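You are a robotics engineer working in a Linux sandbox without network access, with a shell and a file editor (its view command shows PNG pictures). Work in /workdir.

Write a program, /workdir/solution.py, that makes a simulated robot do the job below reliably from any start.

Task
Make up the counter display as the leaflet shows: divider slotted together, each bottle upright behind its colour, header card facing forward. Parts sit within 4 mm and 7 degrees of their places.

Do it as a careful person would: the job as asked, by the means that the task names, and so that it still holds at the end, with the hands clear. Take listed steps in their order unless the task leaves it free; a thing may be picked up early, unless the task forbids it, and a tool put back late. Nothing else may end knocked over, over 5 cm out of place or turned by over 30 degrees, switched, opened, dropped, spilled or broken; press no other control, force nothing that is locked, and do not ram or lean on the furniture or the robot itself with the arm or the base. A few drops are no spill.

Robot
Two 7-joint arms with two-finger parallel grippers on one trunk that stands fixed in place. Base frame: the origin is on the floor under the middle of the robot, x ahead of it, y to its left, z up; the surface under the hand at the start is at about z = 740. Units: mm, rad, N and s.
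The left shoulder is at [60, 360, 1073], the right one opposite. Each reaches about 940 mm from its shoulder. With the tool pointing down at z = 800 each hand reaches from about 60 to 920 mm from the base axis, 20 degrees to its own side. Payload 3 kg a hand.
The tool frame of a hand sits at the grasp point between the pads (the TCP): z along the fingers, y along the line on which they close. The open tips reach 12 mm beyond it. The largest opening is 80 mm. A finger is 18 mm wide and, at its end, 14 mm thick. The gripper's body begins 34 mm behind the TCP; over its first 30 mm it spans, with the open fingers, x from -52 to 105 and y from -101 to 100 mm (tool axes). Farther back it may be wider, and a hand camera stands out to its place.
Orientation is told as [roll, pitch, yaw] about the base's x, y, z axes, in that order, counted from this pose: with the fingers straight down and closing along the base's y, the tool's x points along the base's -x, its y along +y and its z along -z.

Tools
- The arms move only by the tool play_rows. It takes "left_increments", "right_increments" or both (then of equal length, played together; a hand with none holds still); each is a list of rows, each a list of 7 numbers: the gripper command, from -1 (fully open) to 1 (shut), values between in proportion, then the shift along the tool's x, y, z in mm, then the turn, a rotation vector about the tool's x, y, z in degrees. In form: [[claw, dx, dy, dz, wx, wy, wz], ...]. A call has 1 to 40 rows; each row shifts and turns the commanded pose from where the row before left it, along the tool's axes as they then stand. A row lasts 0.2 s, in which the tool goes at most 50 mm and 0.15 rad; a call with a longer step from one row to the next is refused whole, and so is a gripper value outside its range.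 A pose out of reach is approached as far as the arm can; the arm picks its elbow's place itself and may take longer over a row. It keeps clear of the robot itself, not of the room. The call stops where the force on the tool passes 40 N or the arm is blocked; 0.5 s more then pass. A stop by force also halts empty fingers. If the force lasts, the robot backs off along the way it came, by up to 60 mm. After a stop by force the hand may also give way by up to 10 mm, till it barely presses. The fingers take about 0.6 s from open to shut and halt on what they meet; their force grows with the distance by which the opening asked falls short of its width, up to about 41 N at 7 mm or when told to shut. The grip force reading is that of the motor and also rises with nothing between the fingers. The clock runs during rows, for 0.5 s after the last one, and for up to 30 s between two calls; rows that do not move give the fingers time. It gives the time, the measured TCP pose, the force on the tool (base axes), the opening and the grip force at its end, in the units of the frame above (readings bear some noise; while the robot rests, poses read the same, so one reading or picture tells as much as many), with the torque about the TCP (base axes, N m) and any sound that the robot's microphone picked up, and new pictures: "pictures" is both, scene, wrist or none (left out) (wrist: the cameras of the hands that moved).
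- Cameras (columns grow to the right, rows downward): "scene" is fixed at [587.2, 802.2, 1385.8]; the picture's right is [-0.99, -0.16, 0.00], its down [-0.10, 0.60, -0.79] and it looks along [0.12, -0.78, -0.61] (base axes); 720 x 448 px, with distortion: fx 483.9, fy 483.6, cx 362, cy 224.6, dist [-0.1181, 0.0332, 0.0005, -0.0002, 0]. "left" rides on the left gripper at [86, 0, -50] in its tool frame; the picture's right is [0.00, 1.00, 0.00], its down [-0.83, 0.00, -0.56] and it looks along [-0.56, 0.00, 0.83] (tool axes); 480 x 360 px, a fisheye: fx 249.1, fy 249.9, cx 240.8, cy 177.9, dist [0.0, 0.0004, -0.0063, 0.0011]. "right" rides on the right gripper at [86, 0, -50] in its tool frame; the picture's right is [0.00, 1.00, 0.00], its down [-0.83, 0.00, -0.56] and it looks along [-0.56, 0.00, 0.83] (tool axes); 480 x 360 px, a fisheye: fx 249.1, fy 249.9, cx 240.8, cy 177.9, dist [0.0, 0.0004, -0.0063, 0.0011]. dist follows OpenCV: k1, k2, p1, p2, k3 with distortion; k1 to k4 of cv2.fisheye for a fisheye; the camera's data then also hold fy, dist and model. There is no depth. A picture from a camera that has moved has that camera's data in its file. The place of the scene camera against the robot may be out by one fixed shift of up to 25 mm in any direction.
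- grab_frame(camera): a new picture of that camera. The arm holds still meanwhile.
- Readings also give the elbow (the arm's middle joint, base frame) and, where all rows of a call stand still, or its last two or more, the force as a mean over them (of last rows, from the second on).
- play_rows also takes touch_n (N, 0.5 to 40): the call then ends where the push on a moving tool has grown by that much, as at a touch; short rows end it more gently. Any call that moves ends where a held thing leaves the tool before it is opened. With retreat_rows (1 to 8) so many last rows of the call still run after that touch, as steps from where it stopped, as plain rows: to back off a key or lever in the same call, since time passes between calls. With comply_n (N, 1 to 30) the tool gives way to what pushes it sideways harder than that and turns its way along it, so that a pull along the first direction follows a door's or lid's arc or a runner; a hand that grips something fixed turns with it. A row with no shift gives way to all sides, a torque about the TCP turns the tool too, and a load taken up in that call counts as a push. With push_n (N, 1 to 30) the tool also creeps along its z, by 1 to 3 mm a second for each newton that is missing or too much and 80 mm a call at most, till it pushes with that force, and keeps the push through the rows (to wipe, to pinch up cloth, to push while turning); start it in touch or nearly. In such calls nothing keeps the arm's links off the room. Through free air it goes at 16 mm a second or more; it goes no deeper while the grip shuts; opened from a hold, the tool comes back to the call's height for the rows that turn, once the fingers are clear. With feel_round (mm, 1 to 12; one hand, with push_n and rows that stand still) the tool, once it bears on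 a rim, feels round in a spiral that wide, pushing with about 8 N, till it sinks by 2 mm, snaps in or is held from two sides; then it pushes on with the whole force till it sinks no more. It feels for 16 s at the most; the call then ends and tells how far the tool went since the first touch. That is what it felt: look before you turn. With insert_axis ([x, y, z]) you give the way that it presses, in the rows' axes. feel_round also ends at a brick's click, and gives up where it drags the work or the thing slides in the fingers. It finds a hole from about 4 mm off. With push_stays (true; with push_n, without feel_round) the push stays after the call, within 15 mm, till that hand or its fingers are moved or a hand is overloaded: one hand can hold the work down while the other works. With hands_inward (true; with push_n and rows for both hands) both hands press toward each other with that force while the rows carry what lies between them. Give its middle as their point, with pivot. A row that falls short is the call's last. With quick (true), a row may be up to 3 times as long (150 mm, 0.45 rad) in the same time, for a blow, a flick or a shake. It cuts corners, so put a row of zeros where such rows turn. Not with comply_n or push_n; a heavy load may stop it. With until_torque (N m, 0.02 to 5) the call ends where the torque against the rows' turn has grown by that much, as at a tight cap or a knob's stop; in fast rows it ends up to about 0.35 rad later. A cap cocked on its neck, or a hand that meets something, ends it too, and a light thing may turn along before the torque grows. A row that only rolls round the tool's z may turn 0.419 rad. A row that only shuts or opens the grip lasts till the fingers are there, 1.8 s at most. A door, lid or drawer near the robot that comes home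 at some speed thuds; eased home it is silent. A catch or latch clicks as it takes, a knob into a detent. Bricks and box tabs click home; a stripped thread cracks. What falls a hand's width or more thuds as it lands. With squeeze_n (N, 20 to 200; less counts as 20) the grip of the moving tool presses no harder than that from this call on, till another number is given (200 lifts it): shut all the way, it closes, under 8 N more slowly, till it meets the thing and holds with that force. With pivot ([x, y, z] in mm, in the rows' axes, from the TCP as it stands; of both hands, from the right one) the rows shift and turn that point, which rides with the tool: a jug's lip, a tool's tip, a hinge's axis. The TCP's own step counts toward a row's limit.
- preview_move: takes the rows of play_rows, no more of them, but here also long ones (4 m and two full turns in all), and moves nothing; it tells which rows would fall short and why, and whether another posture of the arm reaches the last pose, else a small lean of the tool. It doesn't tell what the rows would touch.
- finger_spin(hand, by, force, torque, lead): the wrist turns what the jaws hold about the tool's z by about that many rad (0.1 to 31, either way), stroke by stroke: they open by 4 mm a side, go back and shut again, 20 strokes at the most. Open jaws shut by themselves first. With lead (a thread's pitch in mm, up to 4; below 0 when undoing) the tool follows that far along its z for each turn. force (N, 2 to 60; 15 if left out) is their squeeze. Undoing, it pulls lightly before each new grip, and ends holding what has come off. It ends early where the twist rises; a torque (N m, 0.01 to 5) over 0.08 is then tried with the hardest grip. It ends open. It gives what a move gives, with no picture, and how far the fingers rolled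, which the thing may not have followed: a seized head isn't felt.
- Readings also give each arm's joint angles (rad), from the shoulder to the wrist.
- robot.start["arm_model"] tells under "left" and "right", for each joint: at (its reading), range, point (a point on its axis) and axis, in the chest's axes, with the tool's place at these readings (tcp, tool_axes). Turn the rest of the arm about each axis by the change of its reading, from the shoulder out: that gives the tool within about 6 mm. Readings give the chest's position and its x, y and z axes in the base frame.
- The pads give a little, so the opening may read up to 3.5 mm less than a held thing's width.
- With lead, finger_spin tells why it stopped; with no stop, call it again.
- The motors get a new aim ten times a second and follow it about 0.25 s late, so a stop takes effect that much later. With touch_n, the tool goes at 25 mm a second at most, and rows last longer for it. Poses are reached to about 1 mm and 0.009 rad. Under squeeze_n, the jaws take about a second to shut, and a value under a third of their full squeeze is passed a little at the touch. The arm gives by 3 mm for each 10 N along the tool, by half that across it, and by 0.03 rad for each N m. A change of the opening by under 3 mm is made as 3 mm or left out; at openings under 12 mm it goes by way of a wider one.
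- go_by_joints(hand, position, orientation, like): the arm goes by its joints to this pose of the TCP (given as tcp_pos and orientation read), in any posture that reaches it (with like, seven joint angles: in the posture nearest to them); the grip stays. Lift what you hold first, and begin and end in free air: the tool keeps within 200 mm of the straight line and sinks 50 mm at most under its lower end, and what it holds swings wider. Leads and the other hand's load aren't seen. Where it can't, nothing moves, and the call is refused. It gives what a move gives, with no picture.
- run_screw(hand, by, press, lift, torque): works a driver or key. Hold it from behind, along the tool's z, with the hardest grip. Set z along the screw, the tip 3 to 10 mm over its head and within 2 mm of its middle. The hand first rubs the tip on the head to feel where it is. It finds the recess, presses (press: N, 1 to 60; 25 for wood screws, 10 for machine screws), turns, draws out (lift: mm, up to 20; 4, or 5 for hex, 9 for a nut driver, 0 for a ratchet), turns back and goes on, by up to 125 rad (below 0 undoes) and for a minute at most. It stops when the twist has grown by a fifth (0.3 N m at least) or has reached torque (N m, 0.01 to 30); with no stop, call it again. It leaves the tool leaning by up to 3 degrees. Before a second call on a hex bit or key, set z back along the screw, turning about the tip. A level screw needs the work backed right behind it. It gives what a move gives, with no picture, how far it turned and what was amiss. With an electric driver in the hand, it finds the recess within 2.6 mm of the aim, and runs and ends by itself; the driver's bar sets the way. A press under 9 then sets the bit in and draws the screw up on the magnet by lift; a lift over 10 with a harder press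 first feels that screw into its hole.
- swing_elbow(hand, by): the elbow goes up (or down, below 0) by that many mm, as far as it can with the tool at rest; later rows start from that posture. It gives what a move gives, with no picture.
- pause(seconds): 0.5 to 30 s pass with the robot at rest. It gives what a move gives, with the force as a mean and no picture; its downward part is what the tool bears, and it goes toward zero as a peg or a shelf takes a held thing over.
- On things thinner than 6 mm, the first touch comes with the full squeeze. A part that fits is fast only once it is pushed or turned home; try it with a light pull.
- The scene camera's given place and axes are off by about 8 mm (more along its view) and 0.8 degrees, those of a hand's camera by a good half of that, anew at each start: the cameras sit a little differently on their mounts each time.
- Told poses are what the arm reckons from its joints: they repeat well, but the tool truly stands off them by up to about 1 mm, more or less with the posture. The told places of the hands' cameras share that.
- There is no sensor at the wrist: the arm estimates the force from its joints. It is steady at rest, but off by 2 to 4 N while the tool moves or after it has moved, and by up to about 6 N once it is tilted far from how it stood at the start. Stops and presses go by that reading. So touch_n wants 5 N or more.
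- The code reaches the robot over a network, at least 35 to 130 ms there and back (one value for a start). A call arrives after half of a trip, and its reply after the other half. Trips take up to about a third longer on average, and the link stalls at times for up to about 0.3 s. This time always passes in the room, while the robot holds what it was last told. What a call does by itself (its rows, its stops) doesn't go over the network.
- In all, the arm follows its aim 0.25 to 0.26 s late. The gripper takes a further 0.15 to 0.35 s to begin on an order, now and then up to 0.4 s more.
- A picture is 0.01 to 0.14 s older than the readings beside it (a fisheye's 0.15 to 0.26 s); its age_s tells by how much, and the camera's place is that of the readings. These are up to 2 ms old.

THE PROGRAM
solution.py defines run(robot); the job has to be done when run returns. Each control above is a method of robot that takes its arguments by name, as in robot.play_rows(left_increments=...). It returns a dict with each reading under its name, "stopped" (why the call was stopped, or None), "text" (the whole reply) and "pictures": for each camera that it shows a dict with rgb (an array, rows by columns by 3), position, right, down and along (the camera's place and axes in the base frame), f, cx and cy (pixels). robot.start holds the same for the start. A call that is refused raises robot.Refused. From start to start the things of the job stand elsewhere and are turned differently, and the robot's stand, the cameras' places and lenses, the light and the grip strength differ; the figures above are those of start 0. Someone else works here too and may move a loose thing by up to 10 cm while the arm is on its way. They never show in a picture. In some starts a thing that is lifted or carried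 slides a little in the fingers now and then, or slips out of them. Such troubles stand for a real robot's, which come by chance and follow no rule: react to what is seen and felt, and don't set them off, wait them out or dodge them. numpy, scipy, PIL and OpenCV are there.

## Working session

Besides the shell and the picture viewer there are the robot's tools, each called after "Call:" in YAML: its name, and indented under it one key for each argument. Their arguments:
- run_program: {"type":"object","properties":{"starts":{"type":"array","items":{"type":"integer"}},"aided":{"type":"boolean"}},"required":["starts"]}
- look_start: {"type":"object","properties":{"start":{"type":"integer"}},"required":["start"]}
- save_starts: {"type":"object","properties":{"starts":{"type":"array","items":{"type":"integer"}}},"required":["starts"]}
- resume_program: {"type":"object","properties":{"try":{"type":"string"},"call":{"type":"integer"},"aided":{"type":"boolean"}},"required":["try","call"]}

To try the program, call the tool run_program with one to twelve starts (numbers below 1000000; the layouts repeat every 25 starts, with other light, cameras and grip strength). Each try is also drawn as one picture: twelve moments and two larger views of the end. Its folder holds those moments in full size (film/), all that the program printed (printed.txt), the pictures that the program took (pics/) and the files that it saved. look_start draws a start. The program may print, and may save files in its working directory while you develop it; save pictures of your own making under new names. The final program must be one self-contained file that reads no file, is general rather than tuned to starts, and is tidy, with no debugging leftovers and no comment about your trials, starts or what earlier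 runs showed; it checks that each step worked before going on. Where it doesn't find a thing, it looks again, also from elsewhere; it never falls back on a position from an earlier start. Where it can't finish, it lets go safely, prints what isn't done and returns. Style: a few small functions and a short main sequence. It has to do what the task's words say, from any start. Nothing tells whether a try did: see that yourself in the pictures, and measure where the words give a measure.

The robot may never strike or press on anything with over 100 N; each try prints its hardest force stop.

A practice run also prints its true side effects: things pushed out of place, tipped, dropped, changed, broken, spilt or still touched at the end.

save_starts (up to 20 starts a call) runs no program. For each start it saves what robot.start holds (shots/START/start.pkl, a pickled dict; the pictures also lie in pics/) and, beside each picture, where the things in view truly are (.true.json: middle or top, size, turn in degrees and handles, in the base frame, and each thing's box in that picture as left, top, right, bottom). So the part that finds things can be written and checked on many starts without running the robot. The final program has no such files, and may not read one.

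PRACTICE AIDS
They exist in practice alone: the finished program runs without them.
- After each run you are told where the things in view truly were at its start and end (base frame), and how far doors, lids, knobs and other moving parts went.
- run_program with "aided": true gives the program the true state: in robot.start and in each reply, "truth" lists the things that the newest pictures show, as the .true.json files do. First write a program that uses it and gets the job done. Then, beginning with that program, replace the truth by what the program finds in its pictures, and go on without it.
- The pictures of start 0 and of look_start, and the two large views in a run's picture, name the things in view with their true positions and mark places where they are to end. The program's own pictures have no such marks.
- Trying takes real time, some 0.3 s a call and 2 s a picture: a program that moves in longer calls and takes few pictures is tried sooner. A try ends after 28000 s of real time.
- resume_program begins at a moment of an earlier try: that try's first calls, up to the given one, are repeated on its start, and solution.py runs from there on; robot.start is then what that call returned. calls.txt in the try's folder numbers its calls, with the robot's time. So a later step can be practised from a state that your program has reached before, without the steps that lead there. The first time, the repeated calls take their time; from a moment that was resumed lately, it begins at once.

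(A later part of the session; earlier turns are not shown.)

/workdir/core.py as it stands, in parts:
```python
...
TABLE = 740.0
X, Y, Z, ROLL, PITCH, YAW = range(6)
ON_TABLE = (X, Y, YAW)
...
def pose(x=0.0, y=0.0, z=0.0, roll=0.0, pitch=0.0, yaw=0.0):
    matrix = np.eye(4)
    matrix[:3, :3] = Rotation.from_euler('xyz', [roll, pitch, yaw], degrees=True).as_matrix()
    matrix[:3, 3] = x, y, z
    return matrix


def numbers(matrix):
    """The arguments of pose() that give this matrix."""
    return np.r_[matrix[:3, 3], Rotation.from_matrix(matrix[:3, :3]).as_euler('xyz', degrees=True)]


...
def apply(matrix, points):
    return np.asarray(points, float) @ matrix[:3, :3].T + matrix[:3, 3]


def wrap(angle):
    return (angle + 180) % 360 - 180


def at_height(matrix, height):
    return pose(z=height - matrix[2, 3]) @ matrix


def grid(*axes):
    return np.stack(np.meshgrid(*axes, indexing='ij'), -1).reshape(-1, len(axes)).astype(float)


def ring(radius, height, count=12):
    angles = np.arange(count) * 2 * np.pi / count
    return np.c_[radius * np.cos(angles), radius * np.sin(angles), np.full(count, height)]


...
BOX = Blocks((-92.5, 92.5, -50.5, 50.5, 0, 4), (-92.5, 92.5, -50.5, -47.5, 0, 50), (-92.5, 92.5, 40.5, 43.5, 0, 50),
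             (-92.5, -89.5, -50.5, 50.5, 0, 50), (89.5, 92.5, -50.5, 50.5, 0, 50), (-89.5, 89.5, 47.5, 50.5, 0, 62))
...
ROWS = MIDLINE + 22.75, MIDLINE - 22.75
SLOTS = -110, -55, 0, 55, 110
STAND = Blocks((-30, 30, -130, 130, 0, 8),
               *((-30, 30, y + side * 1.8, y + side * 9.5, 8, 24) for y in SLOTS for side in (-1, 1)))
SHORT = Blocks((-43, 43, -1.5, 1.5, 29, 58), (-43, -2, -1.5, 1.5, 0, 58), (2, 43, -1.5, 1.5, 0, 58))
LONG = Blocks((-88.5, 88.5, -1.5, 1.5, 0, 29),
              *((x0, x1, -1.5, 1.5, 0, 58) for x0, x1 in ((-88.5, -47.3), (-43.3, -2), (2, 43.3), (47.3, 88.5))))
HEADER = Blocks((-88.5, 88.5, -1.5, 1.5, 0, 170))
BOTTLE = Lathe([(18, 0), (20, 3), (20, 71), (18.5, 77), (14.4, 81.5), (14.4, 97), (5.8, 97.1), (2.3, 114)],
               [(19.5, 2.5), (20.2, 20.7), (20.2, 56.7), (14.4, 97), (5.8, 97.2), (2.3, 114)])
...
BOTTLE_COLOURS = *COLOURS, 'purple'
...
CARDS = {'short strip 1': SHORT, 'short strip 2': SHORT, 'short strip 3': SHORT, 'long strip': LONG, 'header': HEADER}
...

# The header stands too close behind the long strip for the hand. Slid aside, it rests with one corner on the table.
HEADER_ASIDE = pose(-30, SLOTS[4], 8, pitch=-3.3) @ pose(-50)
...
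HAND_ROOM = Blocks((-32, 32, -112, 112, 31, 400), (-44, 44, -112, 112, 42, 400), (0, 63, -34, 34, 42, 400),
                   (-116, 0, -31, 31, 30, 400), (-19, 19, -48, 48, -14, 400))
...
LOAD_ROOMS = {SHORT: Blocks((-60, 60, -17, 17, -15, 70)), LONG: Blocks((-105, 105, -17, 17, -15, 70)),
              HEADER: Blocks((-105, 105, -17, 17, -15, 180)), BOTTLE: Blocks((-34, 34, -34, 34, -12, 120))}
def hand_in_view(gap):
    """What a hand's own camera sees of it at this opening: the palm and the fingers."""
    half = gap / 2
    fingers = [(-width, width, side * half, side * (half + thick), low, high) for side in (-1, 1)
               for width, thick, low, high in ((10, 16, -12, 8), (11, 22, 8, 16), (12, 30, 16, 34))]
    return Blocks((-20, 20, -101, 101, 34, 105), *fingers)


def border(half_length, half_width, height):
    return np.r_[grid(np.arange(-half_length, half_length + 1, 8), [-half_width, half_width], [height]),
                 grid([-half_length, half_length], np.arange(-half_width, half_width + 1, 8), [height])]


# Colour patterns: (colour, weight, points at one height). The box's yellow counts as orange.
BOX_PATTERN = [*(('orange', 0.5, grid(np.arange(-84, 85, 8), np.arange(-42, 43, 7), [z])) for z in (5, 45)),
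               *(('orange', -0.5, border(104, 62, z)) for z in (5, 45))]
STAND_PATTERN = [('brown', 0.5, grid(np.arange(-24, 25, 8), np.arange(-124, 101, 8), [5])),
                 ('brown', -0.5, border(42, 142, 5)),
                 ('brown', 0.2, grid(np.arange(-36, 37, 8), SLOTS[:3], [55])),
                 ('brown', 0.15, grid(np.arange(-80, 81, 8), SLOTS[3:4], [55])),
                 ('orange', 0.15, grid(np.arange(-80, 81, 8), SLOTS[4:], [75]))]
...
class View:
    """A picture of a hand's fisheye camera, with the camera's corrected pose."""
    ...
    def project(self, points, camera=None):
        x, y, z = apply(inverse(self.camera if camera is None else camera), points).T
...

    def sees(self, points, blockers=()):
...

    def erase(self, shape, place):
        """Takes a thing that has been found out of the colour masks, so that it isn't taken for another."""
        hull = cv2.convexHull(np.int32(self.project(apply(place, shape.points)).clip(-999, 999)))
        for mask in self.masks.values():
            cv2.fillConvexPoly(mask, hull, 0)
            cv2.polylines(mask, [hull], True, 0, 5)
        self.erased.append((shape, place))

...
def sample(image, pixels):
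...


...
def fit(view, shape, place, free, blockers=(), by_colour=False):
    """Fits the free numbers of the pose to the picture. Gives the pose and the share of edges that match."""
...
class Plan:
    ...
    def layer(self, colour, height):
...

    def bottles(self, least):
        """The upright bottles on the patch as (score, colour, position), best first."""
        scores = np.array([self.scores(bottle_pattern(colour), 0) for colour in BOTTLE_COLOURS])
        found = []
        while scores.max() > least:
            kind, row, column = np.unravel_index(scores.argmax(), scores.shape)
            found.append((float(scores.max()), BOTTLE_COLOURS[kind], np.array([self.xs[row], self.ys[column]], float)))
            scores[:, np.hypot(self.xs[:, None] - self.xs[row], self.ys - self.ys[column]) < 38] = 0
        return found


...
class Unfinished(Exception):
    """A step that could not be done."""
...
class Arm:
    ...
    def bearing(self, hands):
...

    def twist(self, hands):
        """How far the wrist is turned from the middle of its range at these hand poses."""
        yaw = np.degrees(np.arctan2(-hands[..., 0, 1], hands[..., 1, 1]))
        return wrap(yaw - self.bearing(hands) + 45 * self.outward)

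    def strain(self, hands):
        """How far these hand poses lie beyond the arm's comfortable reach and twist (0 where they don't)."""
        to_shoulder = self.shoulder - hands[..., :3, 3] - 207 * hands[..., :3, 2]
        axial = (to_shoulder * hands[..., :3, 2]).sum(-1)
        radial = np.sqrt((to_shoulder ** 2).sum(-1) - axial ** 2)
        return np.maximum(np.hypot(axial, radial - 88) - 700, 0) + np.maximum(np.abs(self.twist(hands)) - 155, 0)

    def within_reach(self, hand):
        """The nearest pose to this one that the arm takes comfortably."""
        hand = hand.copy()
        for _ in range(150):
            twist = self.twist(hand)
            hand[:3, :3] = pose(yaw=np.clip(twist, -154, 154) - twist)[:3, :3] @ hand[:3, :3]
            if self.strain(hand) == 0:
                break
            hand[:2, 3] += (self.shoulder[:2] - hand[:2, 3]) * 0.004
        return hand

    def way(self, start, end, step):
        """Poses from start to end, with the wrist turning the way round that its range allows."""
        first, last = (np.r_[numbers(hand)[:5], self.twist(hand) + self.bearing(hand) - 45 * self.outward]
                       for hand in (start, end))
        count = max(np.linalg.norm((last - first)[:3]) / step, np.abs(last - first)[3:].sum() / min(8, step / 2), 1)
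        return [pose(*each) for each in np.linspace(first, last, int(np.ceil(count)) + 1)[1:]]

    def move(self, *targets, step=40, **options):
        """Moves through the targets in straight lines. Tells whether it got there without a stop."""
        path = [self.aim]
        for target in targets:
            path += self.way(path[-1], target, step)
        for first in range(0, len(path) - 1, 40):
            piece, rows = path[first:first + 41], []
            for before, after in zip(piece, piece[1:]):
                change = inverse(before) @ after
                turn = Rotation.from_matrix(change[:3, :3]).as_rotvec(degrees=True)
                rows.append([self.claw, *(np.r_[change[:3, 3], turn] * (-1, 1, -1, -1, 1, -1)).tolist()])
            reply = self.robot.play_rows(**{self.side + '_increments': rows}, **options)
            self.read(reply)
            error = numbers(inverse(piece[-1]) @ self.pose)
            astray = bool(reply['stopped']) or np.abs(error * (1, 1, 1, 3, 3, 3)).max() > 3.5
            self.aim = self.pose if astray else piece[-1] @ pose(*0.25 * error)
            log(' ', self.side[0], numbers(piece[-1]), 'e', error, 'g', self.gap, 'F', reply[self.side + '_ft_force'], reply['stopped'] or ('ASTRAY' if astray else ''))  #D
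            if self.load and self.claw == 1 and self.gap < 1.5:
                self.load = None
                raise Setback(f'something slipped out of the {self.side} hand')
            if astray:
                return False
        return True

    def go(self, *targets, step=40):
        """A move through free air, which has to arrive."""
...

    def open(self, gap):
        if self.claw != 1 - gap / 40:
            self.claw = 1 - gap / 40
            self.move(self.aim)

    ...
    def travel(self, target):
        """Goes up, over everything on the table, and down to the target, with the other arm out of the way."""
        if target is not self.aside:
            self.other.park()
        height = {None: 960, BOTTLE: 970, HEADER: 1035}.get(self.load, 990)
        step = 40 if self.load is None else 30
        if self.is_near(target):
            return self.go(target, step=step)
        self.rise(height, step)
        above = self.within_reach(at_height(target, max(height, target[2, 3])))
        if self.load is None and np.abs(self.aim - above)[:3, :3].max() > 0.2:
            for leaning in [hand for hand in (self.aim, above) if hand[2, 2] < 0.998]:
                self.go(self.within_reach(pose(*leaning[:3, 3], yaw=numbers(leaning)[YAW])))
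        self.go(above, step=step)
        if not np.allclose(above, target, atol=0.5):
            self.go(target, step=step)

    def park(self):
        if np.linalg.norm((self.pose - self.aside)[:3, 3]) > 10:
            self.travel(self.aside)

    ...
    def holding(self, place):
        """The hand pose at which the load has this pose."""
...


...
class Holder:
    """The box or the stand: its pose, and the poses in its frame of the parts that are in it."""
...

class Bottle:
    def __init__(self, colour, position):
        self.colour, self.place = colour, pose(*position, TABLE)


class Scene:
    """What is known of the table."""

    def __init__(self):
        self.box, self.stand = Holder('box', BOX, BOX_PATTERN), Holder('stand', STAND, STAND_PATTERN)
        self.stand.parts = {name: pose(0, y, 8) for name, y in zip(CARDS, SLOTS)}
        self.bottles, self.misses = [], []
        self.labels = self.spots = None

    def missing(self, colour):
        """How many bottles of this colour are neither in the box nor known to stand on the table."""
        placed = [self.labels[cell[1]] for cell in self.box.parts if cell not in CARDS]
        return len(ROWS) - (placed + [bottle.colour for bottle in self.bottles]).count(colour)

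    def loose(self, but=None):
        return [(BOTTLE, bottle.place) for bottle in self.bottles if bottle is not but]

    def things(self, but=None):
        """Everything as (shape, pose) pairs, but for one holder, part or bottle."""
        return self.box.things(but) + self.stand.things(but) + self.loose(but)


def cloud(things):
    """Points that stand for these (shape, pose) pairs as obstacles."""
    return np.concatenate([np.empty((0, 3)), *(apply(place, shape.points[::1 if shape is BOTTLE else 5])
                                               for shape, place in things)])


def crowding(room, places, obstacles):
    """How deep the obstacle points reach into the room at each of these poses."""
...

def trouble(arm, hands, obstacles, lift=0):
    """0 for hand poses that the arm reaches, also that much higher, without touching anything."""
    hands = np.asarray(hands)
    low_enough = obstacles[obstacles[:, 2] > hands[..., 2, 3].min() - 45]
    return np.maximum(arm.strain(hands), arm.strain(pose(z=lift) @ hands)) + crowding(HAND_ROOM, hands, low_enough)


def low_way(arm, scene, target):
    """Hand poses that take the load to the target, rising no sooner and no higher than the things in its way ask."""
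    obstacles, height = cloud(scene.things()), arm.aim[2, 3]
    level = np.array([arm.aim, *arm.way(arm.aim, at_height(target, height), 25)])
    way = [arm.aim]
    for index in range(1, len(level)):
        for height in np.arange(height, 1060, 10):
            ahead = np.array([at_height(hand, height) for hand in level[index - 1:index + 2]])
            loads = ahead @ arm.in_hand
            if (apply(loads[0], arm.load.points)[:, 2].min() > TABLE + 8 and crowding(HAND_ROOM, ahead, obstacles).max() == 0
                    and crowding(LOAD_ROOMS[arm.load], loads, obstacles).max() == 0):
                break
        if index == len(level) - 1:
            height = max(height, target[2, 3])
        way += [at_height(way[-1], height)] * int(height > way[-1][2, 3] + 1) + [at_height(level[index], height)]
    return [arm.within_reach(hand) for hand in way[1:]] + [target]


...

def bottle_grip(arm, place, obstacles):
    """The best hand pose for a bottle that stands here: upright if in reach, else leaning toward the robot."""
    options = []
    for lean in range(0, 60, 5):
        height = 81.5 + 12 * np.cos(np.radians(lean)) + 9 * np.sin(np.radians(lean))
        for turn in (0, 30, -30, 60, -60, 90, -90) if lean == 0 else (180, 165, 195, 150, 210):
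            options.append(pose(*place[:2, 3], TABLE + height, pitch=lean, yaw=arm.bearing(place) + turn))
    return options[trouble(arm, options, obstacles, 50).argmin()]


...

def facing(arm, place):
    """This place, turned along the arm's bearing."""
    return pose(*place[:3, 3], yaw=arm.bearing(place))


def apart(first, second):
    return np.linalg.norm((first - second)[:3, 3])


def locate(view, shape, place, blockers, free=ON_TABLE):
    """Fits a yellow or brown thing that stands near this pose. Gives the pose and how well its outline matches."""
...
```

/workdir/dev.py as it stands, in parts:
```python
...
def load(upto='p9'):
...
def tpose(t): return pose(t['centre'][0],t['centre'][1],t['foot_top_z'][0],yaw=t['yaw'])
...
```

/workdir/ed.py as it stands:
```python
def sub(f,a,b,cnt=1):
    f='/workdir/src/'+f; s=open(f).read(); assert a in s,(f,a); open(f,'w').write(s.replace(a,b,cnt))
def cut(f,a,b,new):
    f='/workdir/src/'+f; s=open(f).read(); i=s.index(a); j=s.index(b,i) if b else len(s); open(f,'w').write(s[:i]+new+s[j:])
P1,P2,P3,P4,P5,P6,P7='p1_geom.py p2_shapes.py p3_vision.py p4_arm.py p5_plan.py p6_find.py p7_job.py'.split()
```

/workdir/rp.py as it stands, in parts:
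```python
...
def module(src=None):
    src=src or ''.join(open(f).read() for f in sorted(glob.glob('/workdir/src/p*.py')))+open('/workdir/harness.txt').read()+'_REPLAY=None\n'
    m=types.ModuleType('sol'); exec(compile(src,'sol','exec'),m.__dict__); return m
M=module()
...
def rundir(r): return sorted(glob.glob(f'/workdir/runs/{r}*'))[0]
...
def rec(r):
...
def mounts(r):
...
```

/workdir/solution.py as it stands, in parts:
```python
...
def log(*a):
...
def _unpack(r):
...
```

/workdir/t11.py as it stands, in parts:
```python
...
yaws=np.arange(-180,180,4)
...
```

```bash
cd /workdir && cp -r src src_020 && python - <<'E'
from ed import *
# ---- geometry
sub(P1,'''def at_height(matrix, height):''','''def heading(matrix):
    """How far a pose, or each of several, is turned about the vertical, apart from its lean."""
    return np.degrees(np.arctan2(matrix[..., 1, 0] - matrix[..., 0, 1], matrix[..., 0, 0] + matrix[..., 1, 1]))


def is_upright(matrix):
    return matrix[2, 2] > 0.998


def apart(first, second):
    return np.linalg.norm((first - second)[:3, 3])


def at_height(matrix, height):''')
sub(P6,'''def apart(first, second):
    return np.linalg.norm((first - second)[:3, 3])


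''','')
# ---- shapes
sub(P2,'''# The header stands too close''','''# A bottle on its side and a strip laid flat, in a frame on the table under their middle.
LYING, FLAT = pose(-57, 0, 20, pitch=90), pose(0, 29, 1.5, roll=90)

# The header stands too close''')
cut(P2,"STAND_PATTERN = ",None,'''STAND_PATTERN = [('brown', 0.25, grid(np.arange(-24, 25, 8), np.arange(-124, 101, 8), [5])),
                 ('clear', 0.25, border(46, 146, 0)), ('brown', -0.15, border(42, 142, 5)),
                 ('brown', 0.1, grid(np.arange(-36, 37, 8), SLOTS[:3], [55])),
                 ('brown', 0.08, grid(np.arange(-80, 81, 8), SLOTS[3:4], [55])),
                 ('orange', 0.15, grid(np.arange(-80, 81, 8), SLOTS[4:], [75])),
                 ('white', 0.08, grid(np.arange(-80, 81, 8), SLOTS[4:], [160]))]


def standing_pattern(colour):
    return [(colour, 0.5, ring(13, 66)), (colour, 0.4, ring(9, 88)), ('white', 0.1, ring(2, 104)),
            ('table', -0.5, ring(10, 6)), ('clear', -0.3, ring(7, 76)), (colour, -0.3, ring(30, 66, 24)),
            ('clear', 0.2, ring(32, 0, 24)), ('clear', 0.4, ring(30, 66, 24))]


def lying_pattern(colour):
    def stripe(start, end):
        return grid(np.arange(start, end, 5), [-7, 0, 7], [26])
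    return [(colour, 0.25, stripe(-52, -41)), ('white', 0.2, stripe(-22, -6)), (colour, 0.5, stripe(6, 37)),
            ('table', -0.6, stripe(-52, 37)), (colour, -0.3, border(68, 32, 20)), ('clear', 0.55, border(68, 32, 20))]


def flat_pattern(strip):
    return [('brown', 0.5, grid(np.arange(6 - strip.half_length, strip.half_length - 5, 6), np.arange(-24, 25, 6), [3])),
            ('clear', 0.3, border(strip.half_length + 10, 39, 0)), ('brown', -0.3, border(strip.half_length + 10, 39, 0))]

''')
sub(P2,"# Colour patterns: (colour, weight, points at one height). The box's yellow counts as orange.",
"# Colour patterns: (colour, weight, points at one height). The box's yellow counts as orange. A point is 'clear'\n# if any view shows the table through it.")
# ---- vision
cut(P3,"    def bottles(self, least):",None,'''    def bottles(self, yaws):
        """The bottles on the patch as (colour, pose), clearest first: those that stand, and those that lie at these yaws."""
        kinds = [(colour, standing_pattern(colour), 0, pose()) for colour in BOTTLE_COLOURS]
        kinds += [(colour, lying_pattern(colour), yaw, LYING) for colour in BOTTLE_COLOURS for yaw in yaws]
        scores, found = np.array([self.scores(pattern, yaw) for _, pattern, yaw, _ in kinds]), []
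        while scores.max() > 1.08:
            kind, row, column = np.unravel_index(scores.argmax(), scores.shape)
            colour, _, yaw, posture = kinds[kind]
            place = pose(self.xs[row], self.ys[column], TABLE, yaw=yaw) @ posture
            log('  seen', colour, place[:2, 3], yaw if posture is LYING else '', float(scores.max()))  #D
            found.append((colour, place))
            for x, y, _ in apply(place, grid([0], [0], [15, 57, 90])):
                scores[:, np.hypot(self.xs[:, None] - x, self.ys - y) < 38] = 0
        return found

    def fixtures(self):
        """Points on the large things that hide the table in every view, such as the leaflet, which leans back."""
        size = int(135 / self.step)
        hidden = cv2.morphologyEx(np.uint8(self.layer('clear', 0) < 0.5), cv2.MORPH_OPEN, np.ones((size, size), np.uint8))
        depth = cv2.distanceTransform(hidden, cv2.DIST_L2, 3).ravel() * self.step
        return np.c_[grid(self.xs, self.ys), TABLE + 30 + 2 * depth][(depth > 0) & (depth < 75)][::5]

''')
sub(P3,'''    def erase(self, shape, place):''','''    def share(self, colour, points):
        """How many of these points, of those in the picture, show this colour (0 to 1)."""
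        points = points[self.sees(points)]
        return float(sample(self.masks[colour], self.project(points)[None]).mean()) if len(points) else 0.0

    def erase(self, shape, place):''')
# ---- arm
cut(P4,"    def twist(self, hands):","    def within_reach",'''    def twist(self, hands):
        """How far the wrist is turned from the middle of its range at these hand poses."""
        return wrap(heading(hands) - self.bearing(hands) + 45 * self.outward)

    def wrist(self, hands):
        """Where the forearm ends at these hand poses: behind the hand and off its axis, toward the shoulder."""
        axis = hands[..., :3, 2]
        to_shoulder = self.shoulder - hands[..., :3, 3]
        radial = to_shoulder - (to_shoulder * axis).sum(-1, keepdims=True) * axis
        return hands[..., :3, 3] + 207 * axis + 88 * radial / np.linalg.norm(radial, axis=-1, keepdims=True)

    def strain(self, hands):
        """How far these hand poses lie beyond the arm's comfortable reach and twist (0 where they don't)."""
        stretch = np.linalg.norm(self.wrist(hands) - self.shoulder, axis=-1)
        return np.maximum(stretch - 700, 0) + np.maximum(np.abs(self.twist(hands)) - 155, 0)

''')
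cut(P4,"    def way(self","    def move",'''    def way(self, start, end, step):
        """Poses from start to end, with the wrist turning the way round that its range allows."""
        def parts(hand):
            lean = Rotation.from_matrix((hand @ pose(yaw=-heading(hand)))[:3, :3]).as_rotvec(degrees=True)
            return np.r_[hand[:3, 3], lean[:2], self.twist(hand) + self.bearing(hand) - 45 * self.outward]

        def whole(x, y, z, about_x, about_y, yaw):
            lean = Rotation.from_rotvec([about_x, about_y, 0], degrees=True).as_matrix()
            hand = pose(x, y, z, yaw=yaw)
            hand[:3, :3] = lean @ hand[:3, :3]
            return hand

        first, last = parts(start), parts(end)
        count = max(np.linalg.norm((last - first)[:3]) / step, np.abs(last - first)[3:].sum() / min(8, step / 2), 1)
        return [whole(*each) for each in np.linspace(first, last, int(np.ceil(count)) + 1)[1:]]

''')
sub(P4,'''    def open(self, gap):
        if self.claw != 1 - gap / 40:
            self.claw = 1 - gap / 40
            self.move(self.aim)''','''    def open(self, gap, **options):
        if self.claw != 1 - gap / 40:
            self.claw = 1 - gap / 40
            self.move(self.aim, **options)''')
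sub(P4,'''if hand[2, 2] < 0.998]:
                self.go(self.within_reach(pose(*leaning[:3, 3], yaw=numbers(leaning)[YAW])))''','''if not is_upright(hand)]:
                self.go(self.within_reach(pose(*leaning[:3, 3], yaw=heading(leaning))))''')
sub(P4,"if np.linalg.norm((self.pose - self.aside)[:3, 3]) > 10:","if apart(self.pose, self.aside) > 10:")
# ---- plan
cut(P5,"class Bottle:","def cloud",'''class Bottle:
    def __init__(self, colour, place):
        self.colour, self.place = colour, place

    def middle(self):
        return self.place @ pose(z=57)


class Scene:
    """What is known of the table."""

    def __init__(self):
        self.box, self.stand = Holder('box', BOX, BOX_PATTERN), Holder('stand', STAND, STAND_PATTERN)
        self.stand.parts = {name: pose(0, y, 8) for name, y in zip(CARDS, SLOTS)}
        self.bottles, self.misses, self.handled, self.homes = [], [], set(), {}
        self.labels = self.spots = self.fixtures = None

    def missing(self, colour):
        """How many bottles of this colour are neither in the box nor known to be on the table."""
        placed = [self.labels[cell[1]] for cell in self.box.parts if cell not in CARDS]
        return len(ROWS) - (placed + [bottle.colour for bottle in self.bottles]).count(colour)

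    def loose(self, but=None):
        return [(BOTTLE, bottle.place) for bottle in self.bottles if bottle is not but]

    def things(self, but=None):
        """Everything as (shape, pose) pairs, but for one holder, part or bottle."""
        return self.box.things(but) + self.stand.things(but) + self.loose(but)

    def obstacles(self, but=None):
        return np.r_[cloud(self.things(but)), self.fixtures]


''')
sub(P5,'''    return np.maximum(arm.strain(hands), arm.strain(pose(z=lift) @ hands)) + crowding(HAND_ROOM, hands, low_enough)''',
'''    wrist_room = np.linalg.norm(low_enough - arm.wrist(hands)[..., None, :], axis=-1).min(-1, initial=70)
    return (np.maximum(arm.strain(hands), arm.strain(pose(z=lift) @ hands))
            + crowding(HAND_ROOM, hands, low_enough) + 70 - wrist_room)''')
sub(P5,"obstacles, height = cloud(scene.things()), arm.aim[2, 3]","obstacles, height = scene.obstacles(), arm.aim[2, 3]")
sub(P5,'''            if (apply(loads[0], arm.load.points)[:, 2].min() > TABLE + 8 and crowding(HAND_ROOM, ahead, obstacles).max() == 0
''','''            lowest = min(apply(load, arm.load.points)[:, 2].min() for load in loads)
            if (lowest > TABLE + 8 and crowding(HAND_ROOM, ahead, obstacles).max() == 0
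''')
cut(P5,"def bottle_grip",None,'''def cap_grip(lean):
    """The hand on a bottle's cap, leaning so far from its axis, with the fingertips clear of the bottle's shoulder."""
    angle = np.radians(abs(lean))
    return pose(z=81.5 + 12 * np.cos(angle) + 9 * np.sin(angle), pitch=lean)


def bottle_grip(arm, place, obstacles):
    """The best hand pose for a bottle at this pose, and its drawback: 0 for the best kind of grip without trouble.

    A standing bottle is best taken from above; for a far one the hand leans toward the robot. A lying one is best
    taken aslant from its tip, since it can then be stood up at once, and else from above.
    """
    if is_upright(place):
        options = [(lean / 100, facing(arm, place) @ pose(yaw=turn) @ cap_grip(lean)) for lean in range(0, 45, 5)
                   for turn in ((180, 165, 195, 150, 210) if lean else (0, 30, -30, 60, -60, 90, -90))]
    else:
        aslant = pose(z=1.5) @ place @ cap_grip(-45)
        options = [(2 * (abs(arm.twist(aslant)) > 110), aslant),
                   *((1, place @ pose(z=z, pitch=-90) @ pose(yaw=turn)) for z in (50, 25, 90) for turn in (0, 180))]
    drawbacks, hands = map(np.array, zip(*options))
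    drawbacks = drawbacks + trouble(arm, hands, obstacles, 50)
    return hands[drawbacks.argmin()], drawbacks.min()


def resting_places(arm, spot):
    """The poses on a spot that the load can be given: upright if the hold allows, else a bottle's tip toward the robot."""
    spot = facing(arm, pose(*spot, TABLE))
    if arm.in_hand[2, 2] > 0.5:
        return [spot @ pose(yaw=turn) for turn in (heading(arm.aim) - arm.bearing(arm.aim), 0, 180)]
    return [spot @ pose(yaw=turn) @ (LYING if arm.load is BOTTLE else FLAT) for turn in (180, 135, 225)]


def free_place(arm, scene, near, keep_from):
    """Where to put the load down, so that the hand has room now and a bottle is easily taken again later."""
    obstacles = scene.obstacles()
    for spot in sorted(scene.spots, key=lambda spot: np.linalg.norm(spot - near[:2, 3])):
        if any(np.linalg.norm(spot - other[:2, 3]) < 220 for other in keep_from):
            continue
        for place in resting_places(arm, spot):
            if (crowding(LOAD_ROOMS[arm.load], place, obstacles) == 0 and trouble(arm, arm.holding(place), obstacles, 50) == 0
                    and (arm.load is not BOTTLE or bottle_grip(arm, place, obstacles)[1] == 0)):
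                return place
    raise Unfinished('there is no free spot on the table')

''')
sub(P6,'''def facing(arm, place):
    """This place, turned along the arm's bearing."""
    return pose(*place[:3, 3], yaw=arm.bearing(place))


''','')
sub(P5,'''def low_way(''','''def facing(arm, place):
    """This place, turned along the arm's bearing."""
    return pose(*place[:3, 3], yaw=arm.bearing(place))


def low_way(''')
E
```

```text
(no output)
```

```bash
cd /workdir && cat > mk4.py <<'E'
from rp import *
out=[]
for r in ['017_start0','018_start6','019_start1','019_start6','019_start13','020_start18','020_start24','020_start3','020_start9']:
    L=open(rundir(r)+'/log.txt').readlines()
    for k,l in enumerate(L):
        if ' confirm stand ' in l:
            n=int(l.split()[0]); p=list(map(float,l.split('[')[1].split(']')[0].split()))
            H,g=hand(r,n,'left'); c=rec(r)['calls'][n-1]
            if H[2,3]<840 and g<30: out.append(dict(r=r,n=n,pic=M._unpack(c[2])['pictures']['left'],H=H,g=g,mount=mounts(r)['left'],p=pose(p[0],p[1],TABLE,yaw=p[2]),truth=c[2]['truth']))
pickle.dump(out,open('stands.pkl','wb')); print(len(out))
E
sed -i "s#sorted(glob.glob('/workdir/src/p\*.py'))#sorted(glob.glob('/workdir/'+__import__('os').environ.get('SRC','src')+'/p*.py'))#" rp.py; SRC=src_020 python mk4.py
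cat > t13.py <<'E'
from dev import *
def things(T,H):
    o=[]
    for t in T:
        sh={'long':LONG,'shor':SHORT,'head':HEADER}.get(t['name'][:4])
        if sh: o.append((sh,tpose(t)))
    return o
R={}
for d in pickle.load(open('cards.pkl','rb')):
    if d['j']: continue
    v=View(d['pic'],d['mount'],[(hand_in_view(d['g']),d['H'])]); tb=[t for t in d['truth'] if 'counter' in t['name']][0]
    bl=things(d['truth'],d['H'])
    b=[fit(v,BOX,d['box'],f,bl)[0] for f in (ON_TABLE,(X,Y,Z,YAW))]
    R.setdefault(d['r'],{}).setdefault('box',[]).append([(tb['centre']-x[:3,3])@(d['H'][:3,0]*(1,1,0)) for x in b]+[b[1][2,3]-TABLE])
for d in pickle.load(open('stands.pkl','rb')):
    v=View(d['pic'],d['mount'],[(hand_in_view(d['g']),d['H'])]); tb=[t for t in d['truth'] if 'stand' in t['name']][0]
    bl=things(d['truth'],d['H'])
    b=[fit(v,STAND,d['p'],f,bl)[0] for f in (ON_TABLE,(X,Y,Z,YAW))]
    R.setdefault(d['r'],{}).setdefault('stand',[]).append([(tb['centre']-x[:3,3])@(d['H'][:3,0]*(1,1,0)) for x in b]+[b[1][2,3]-TABLE])
for r,d in R.items():
    if len(d)>1: print(r,'box',np.mean(d['box'],0).round(1),np.std(d['box'],0).round(1),'stand',np.mean(d['stand'],0).round(1),np.std(d['stand'],0).round(1))
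E
python t13.py
```

```text
37
017_start0 box [-0.6 -0.7  0. ] [0.7 0.7 0.4] stand [-0.1 -0.1 -0.1] [0.2 0.2 0.3]
018_start6 box [ 1.2  1.1 -0.3] [0.3 0.3 0.1] stand [-0.8 -0.9 -0.8] [0.2 0.3 0.1]
019_start1 box [-0.5 -0.6 -1.4] [0.5 0.5 0.4] stand [-1.3 -1.6 -1.9] [0.4 0.4 0.1]
019_start6 box [ 0.8  0.8 -0.3] [0.6 0.6 0.3] stand [-0.4 -0.4 -0.4] [0.2 0.2 0.2]
019_start13 box [ 1.4  1.4 -0.2] [1.  1.  0.2] stand [ 1.   0.9 -0.2] [0.3 0.3 0.3]
020_start18 box [ 0.4  0.2 -1. ] [0.5 0.5 0.9] stand [-2.  -2.1 -0.8] [0.7 0.8 0.1]
020_start24 box [-0.2 -0.3 -0.5] [0.5 0.4 0.3] stand [-0.8 -1.  -0.9] [0.4 0.3 0.5]
020_start3 box [-0.6 -0.7 -0.5] [0.1 0.2 0.2] stand [-0.8 -1.  -1. ] [0.1 0.1 0.1]
020_start9 box [ 0.2  0.1 -0.5] [1.2 1.2 0.3] stand [-1.  -1.1 -0.5] [0.3 0.3 0.2]
```

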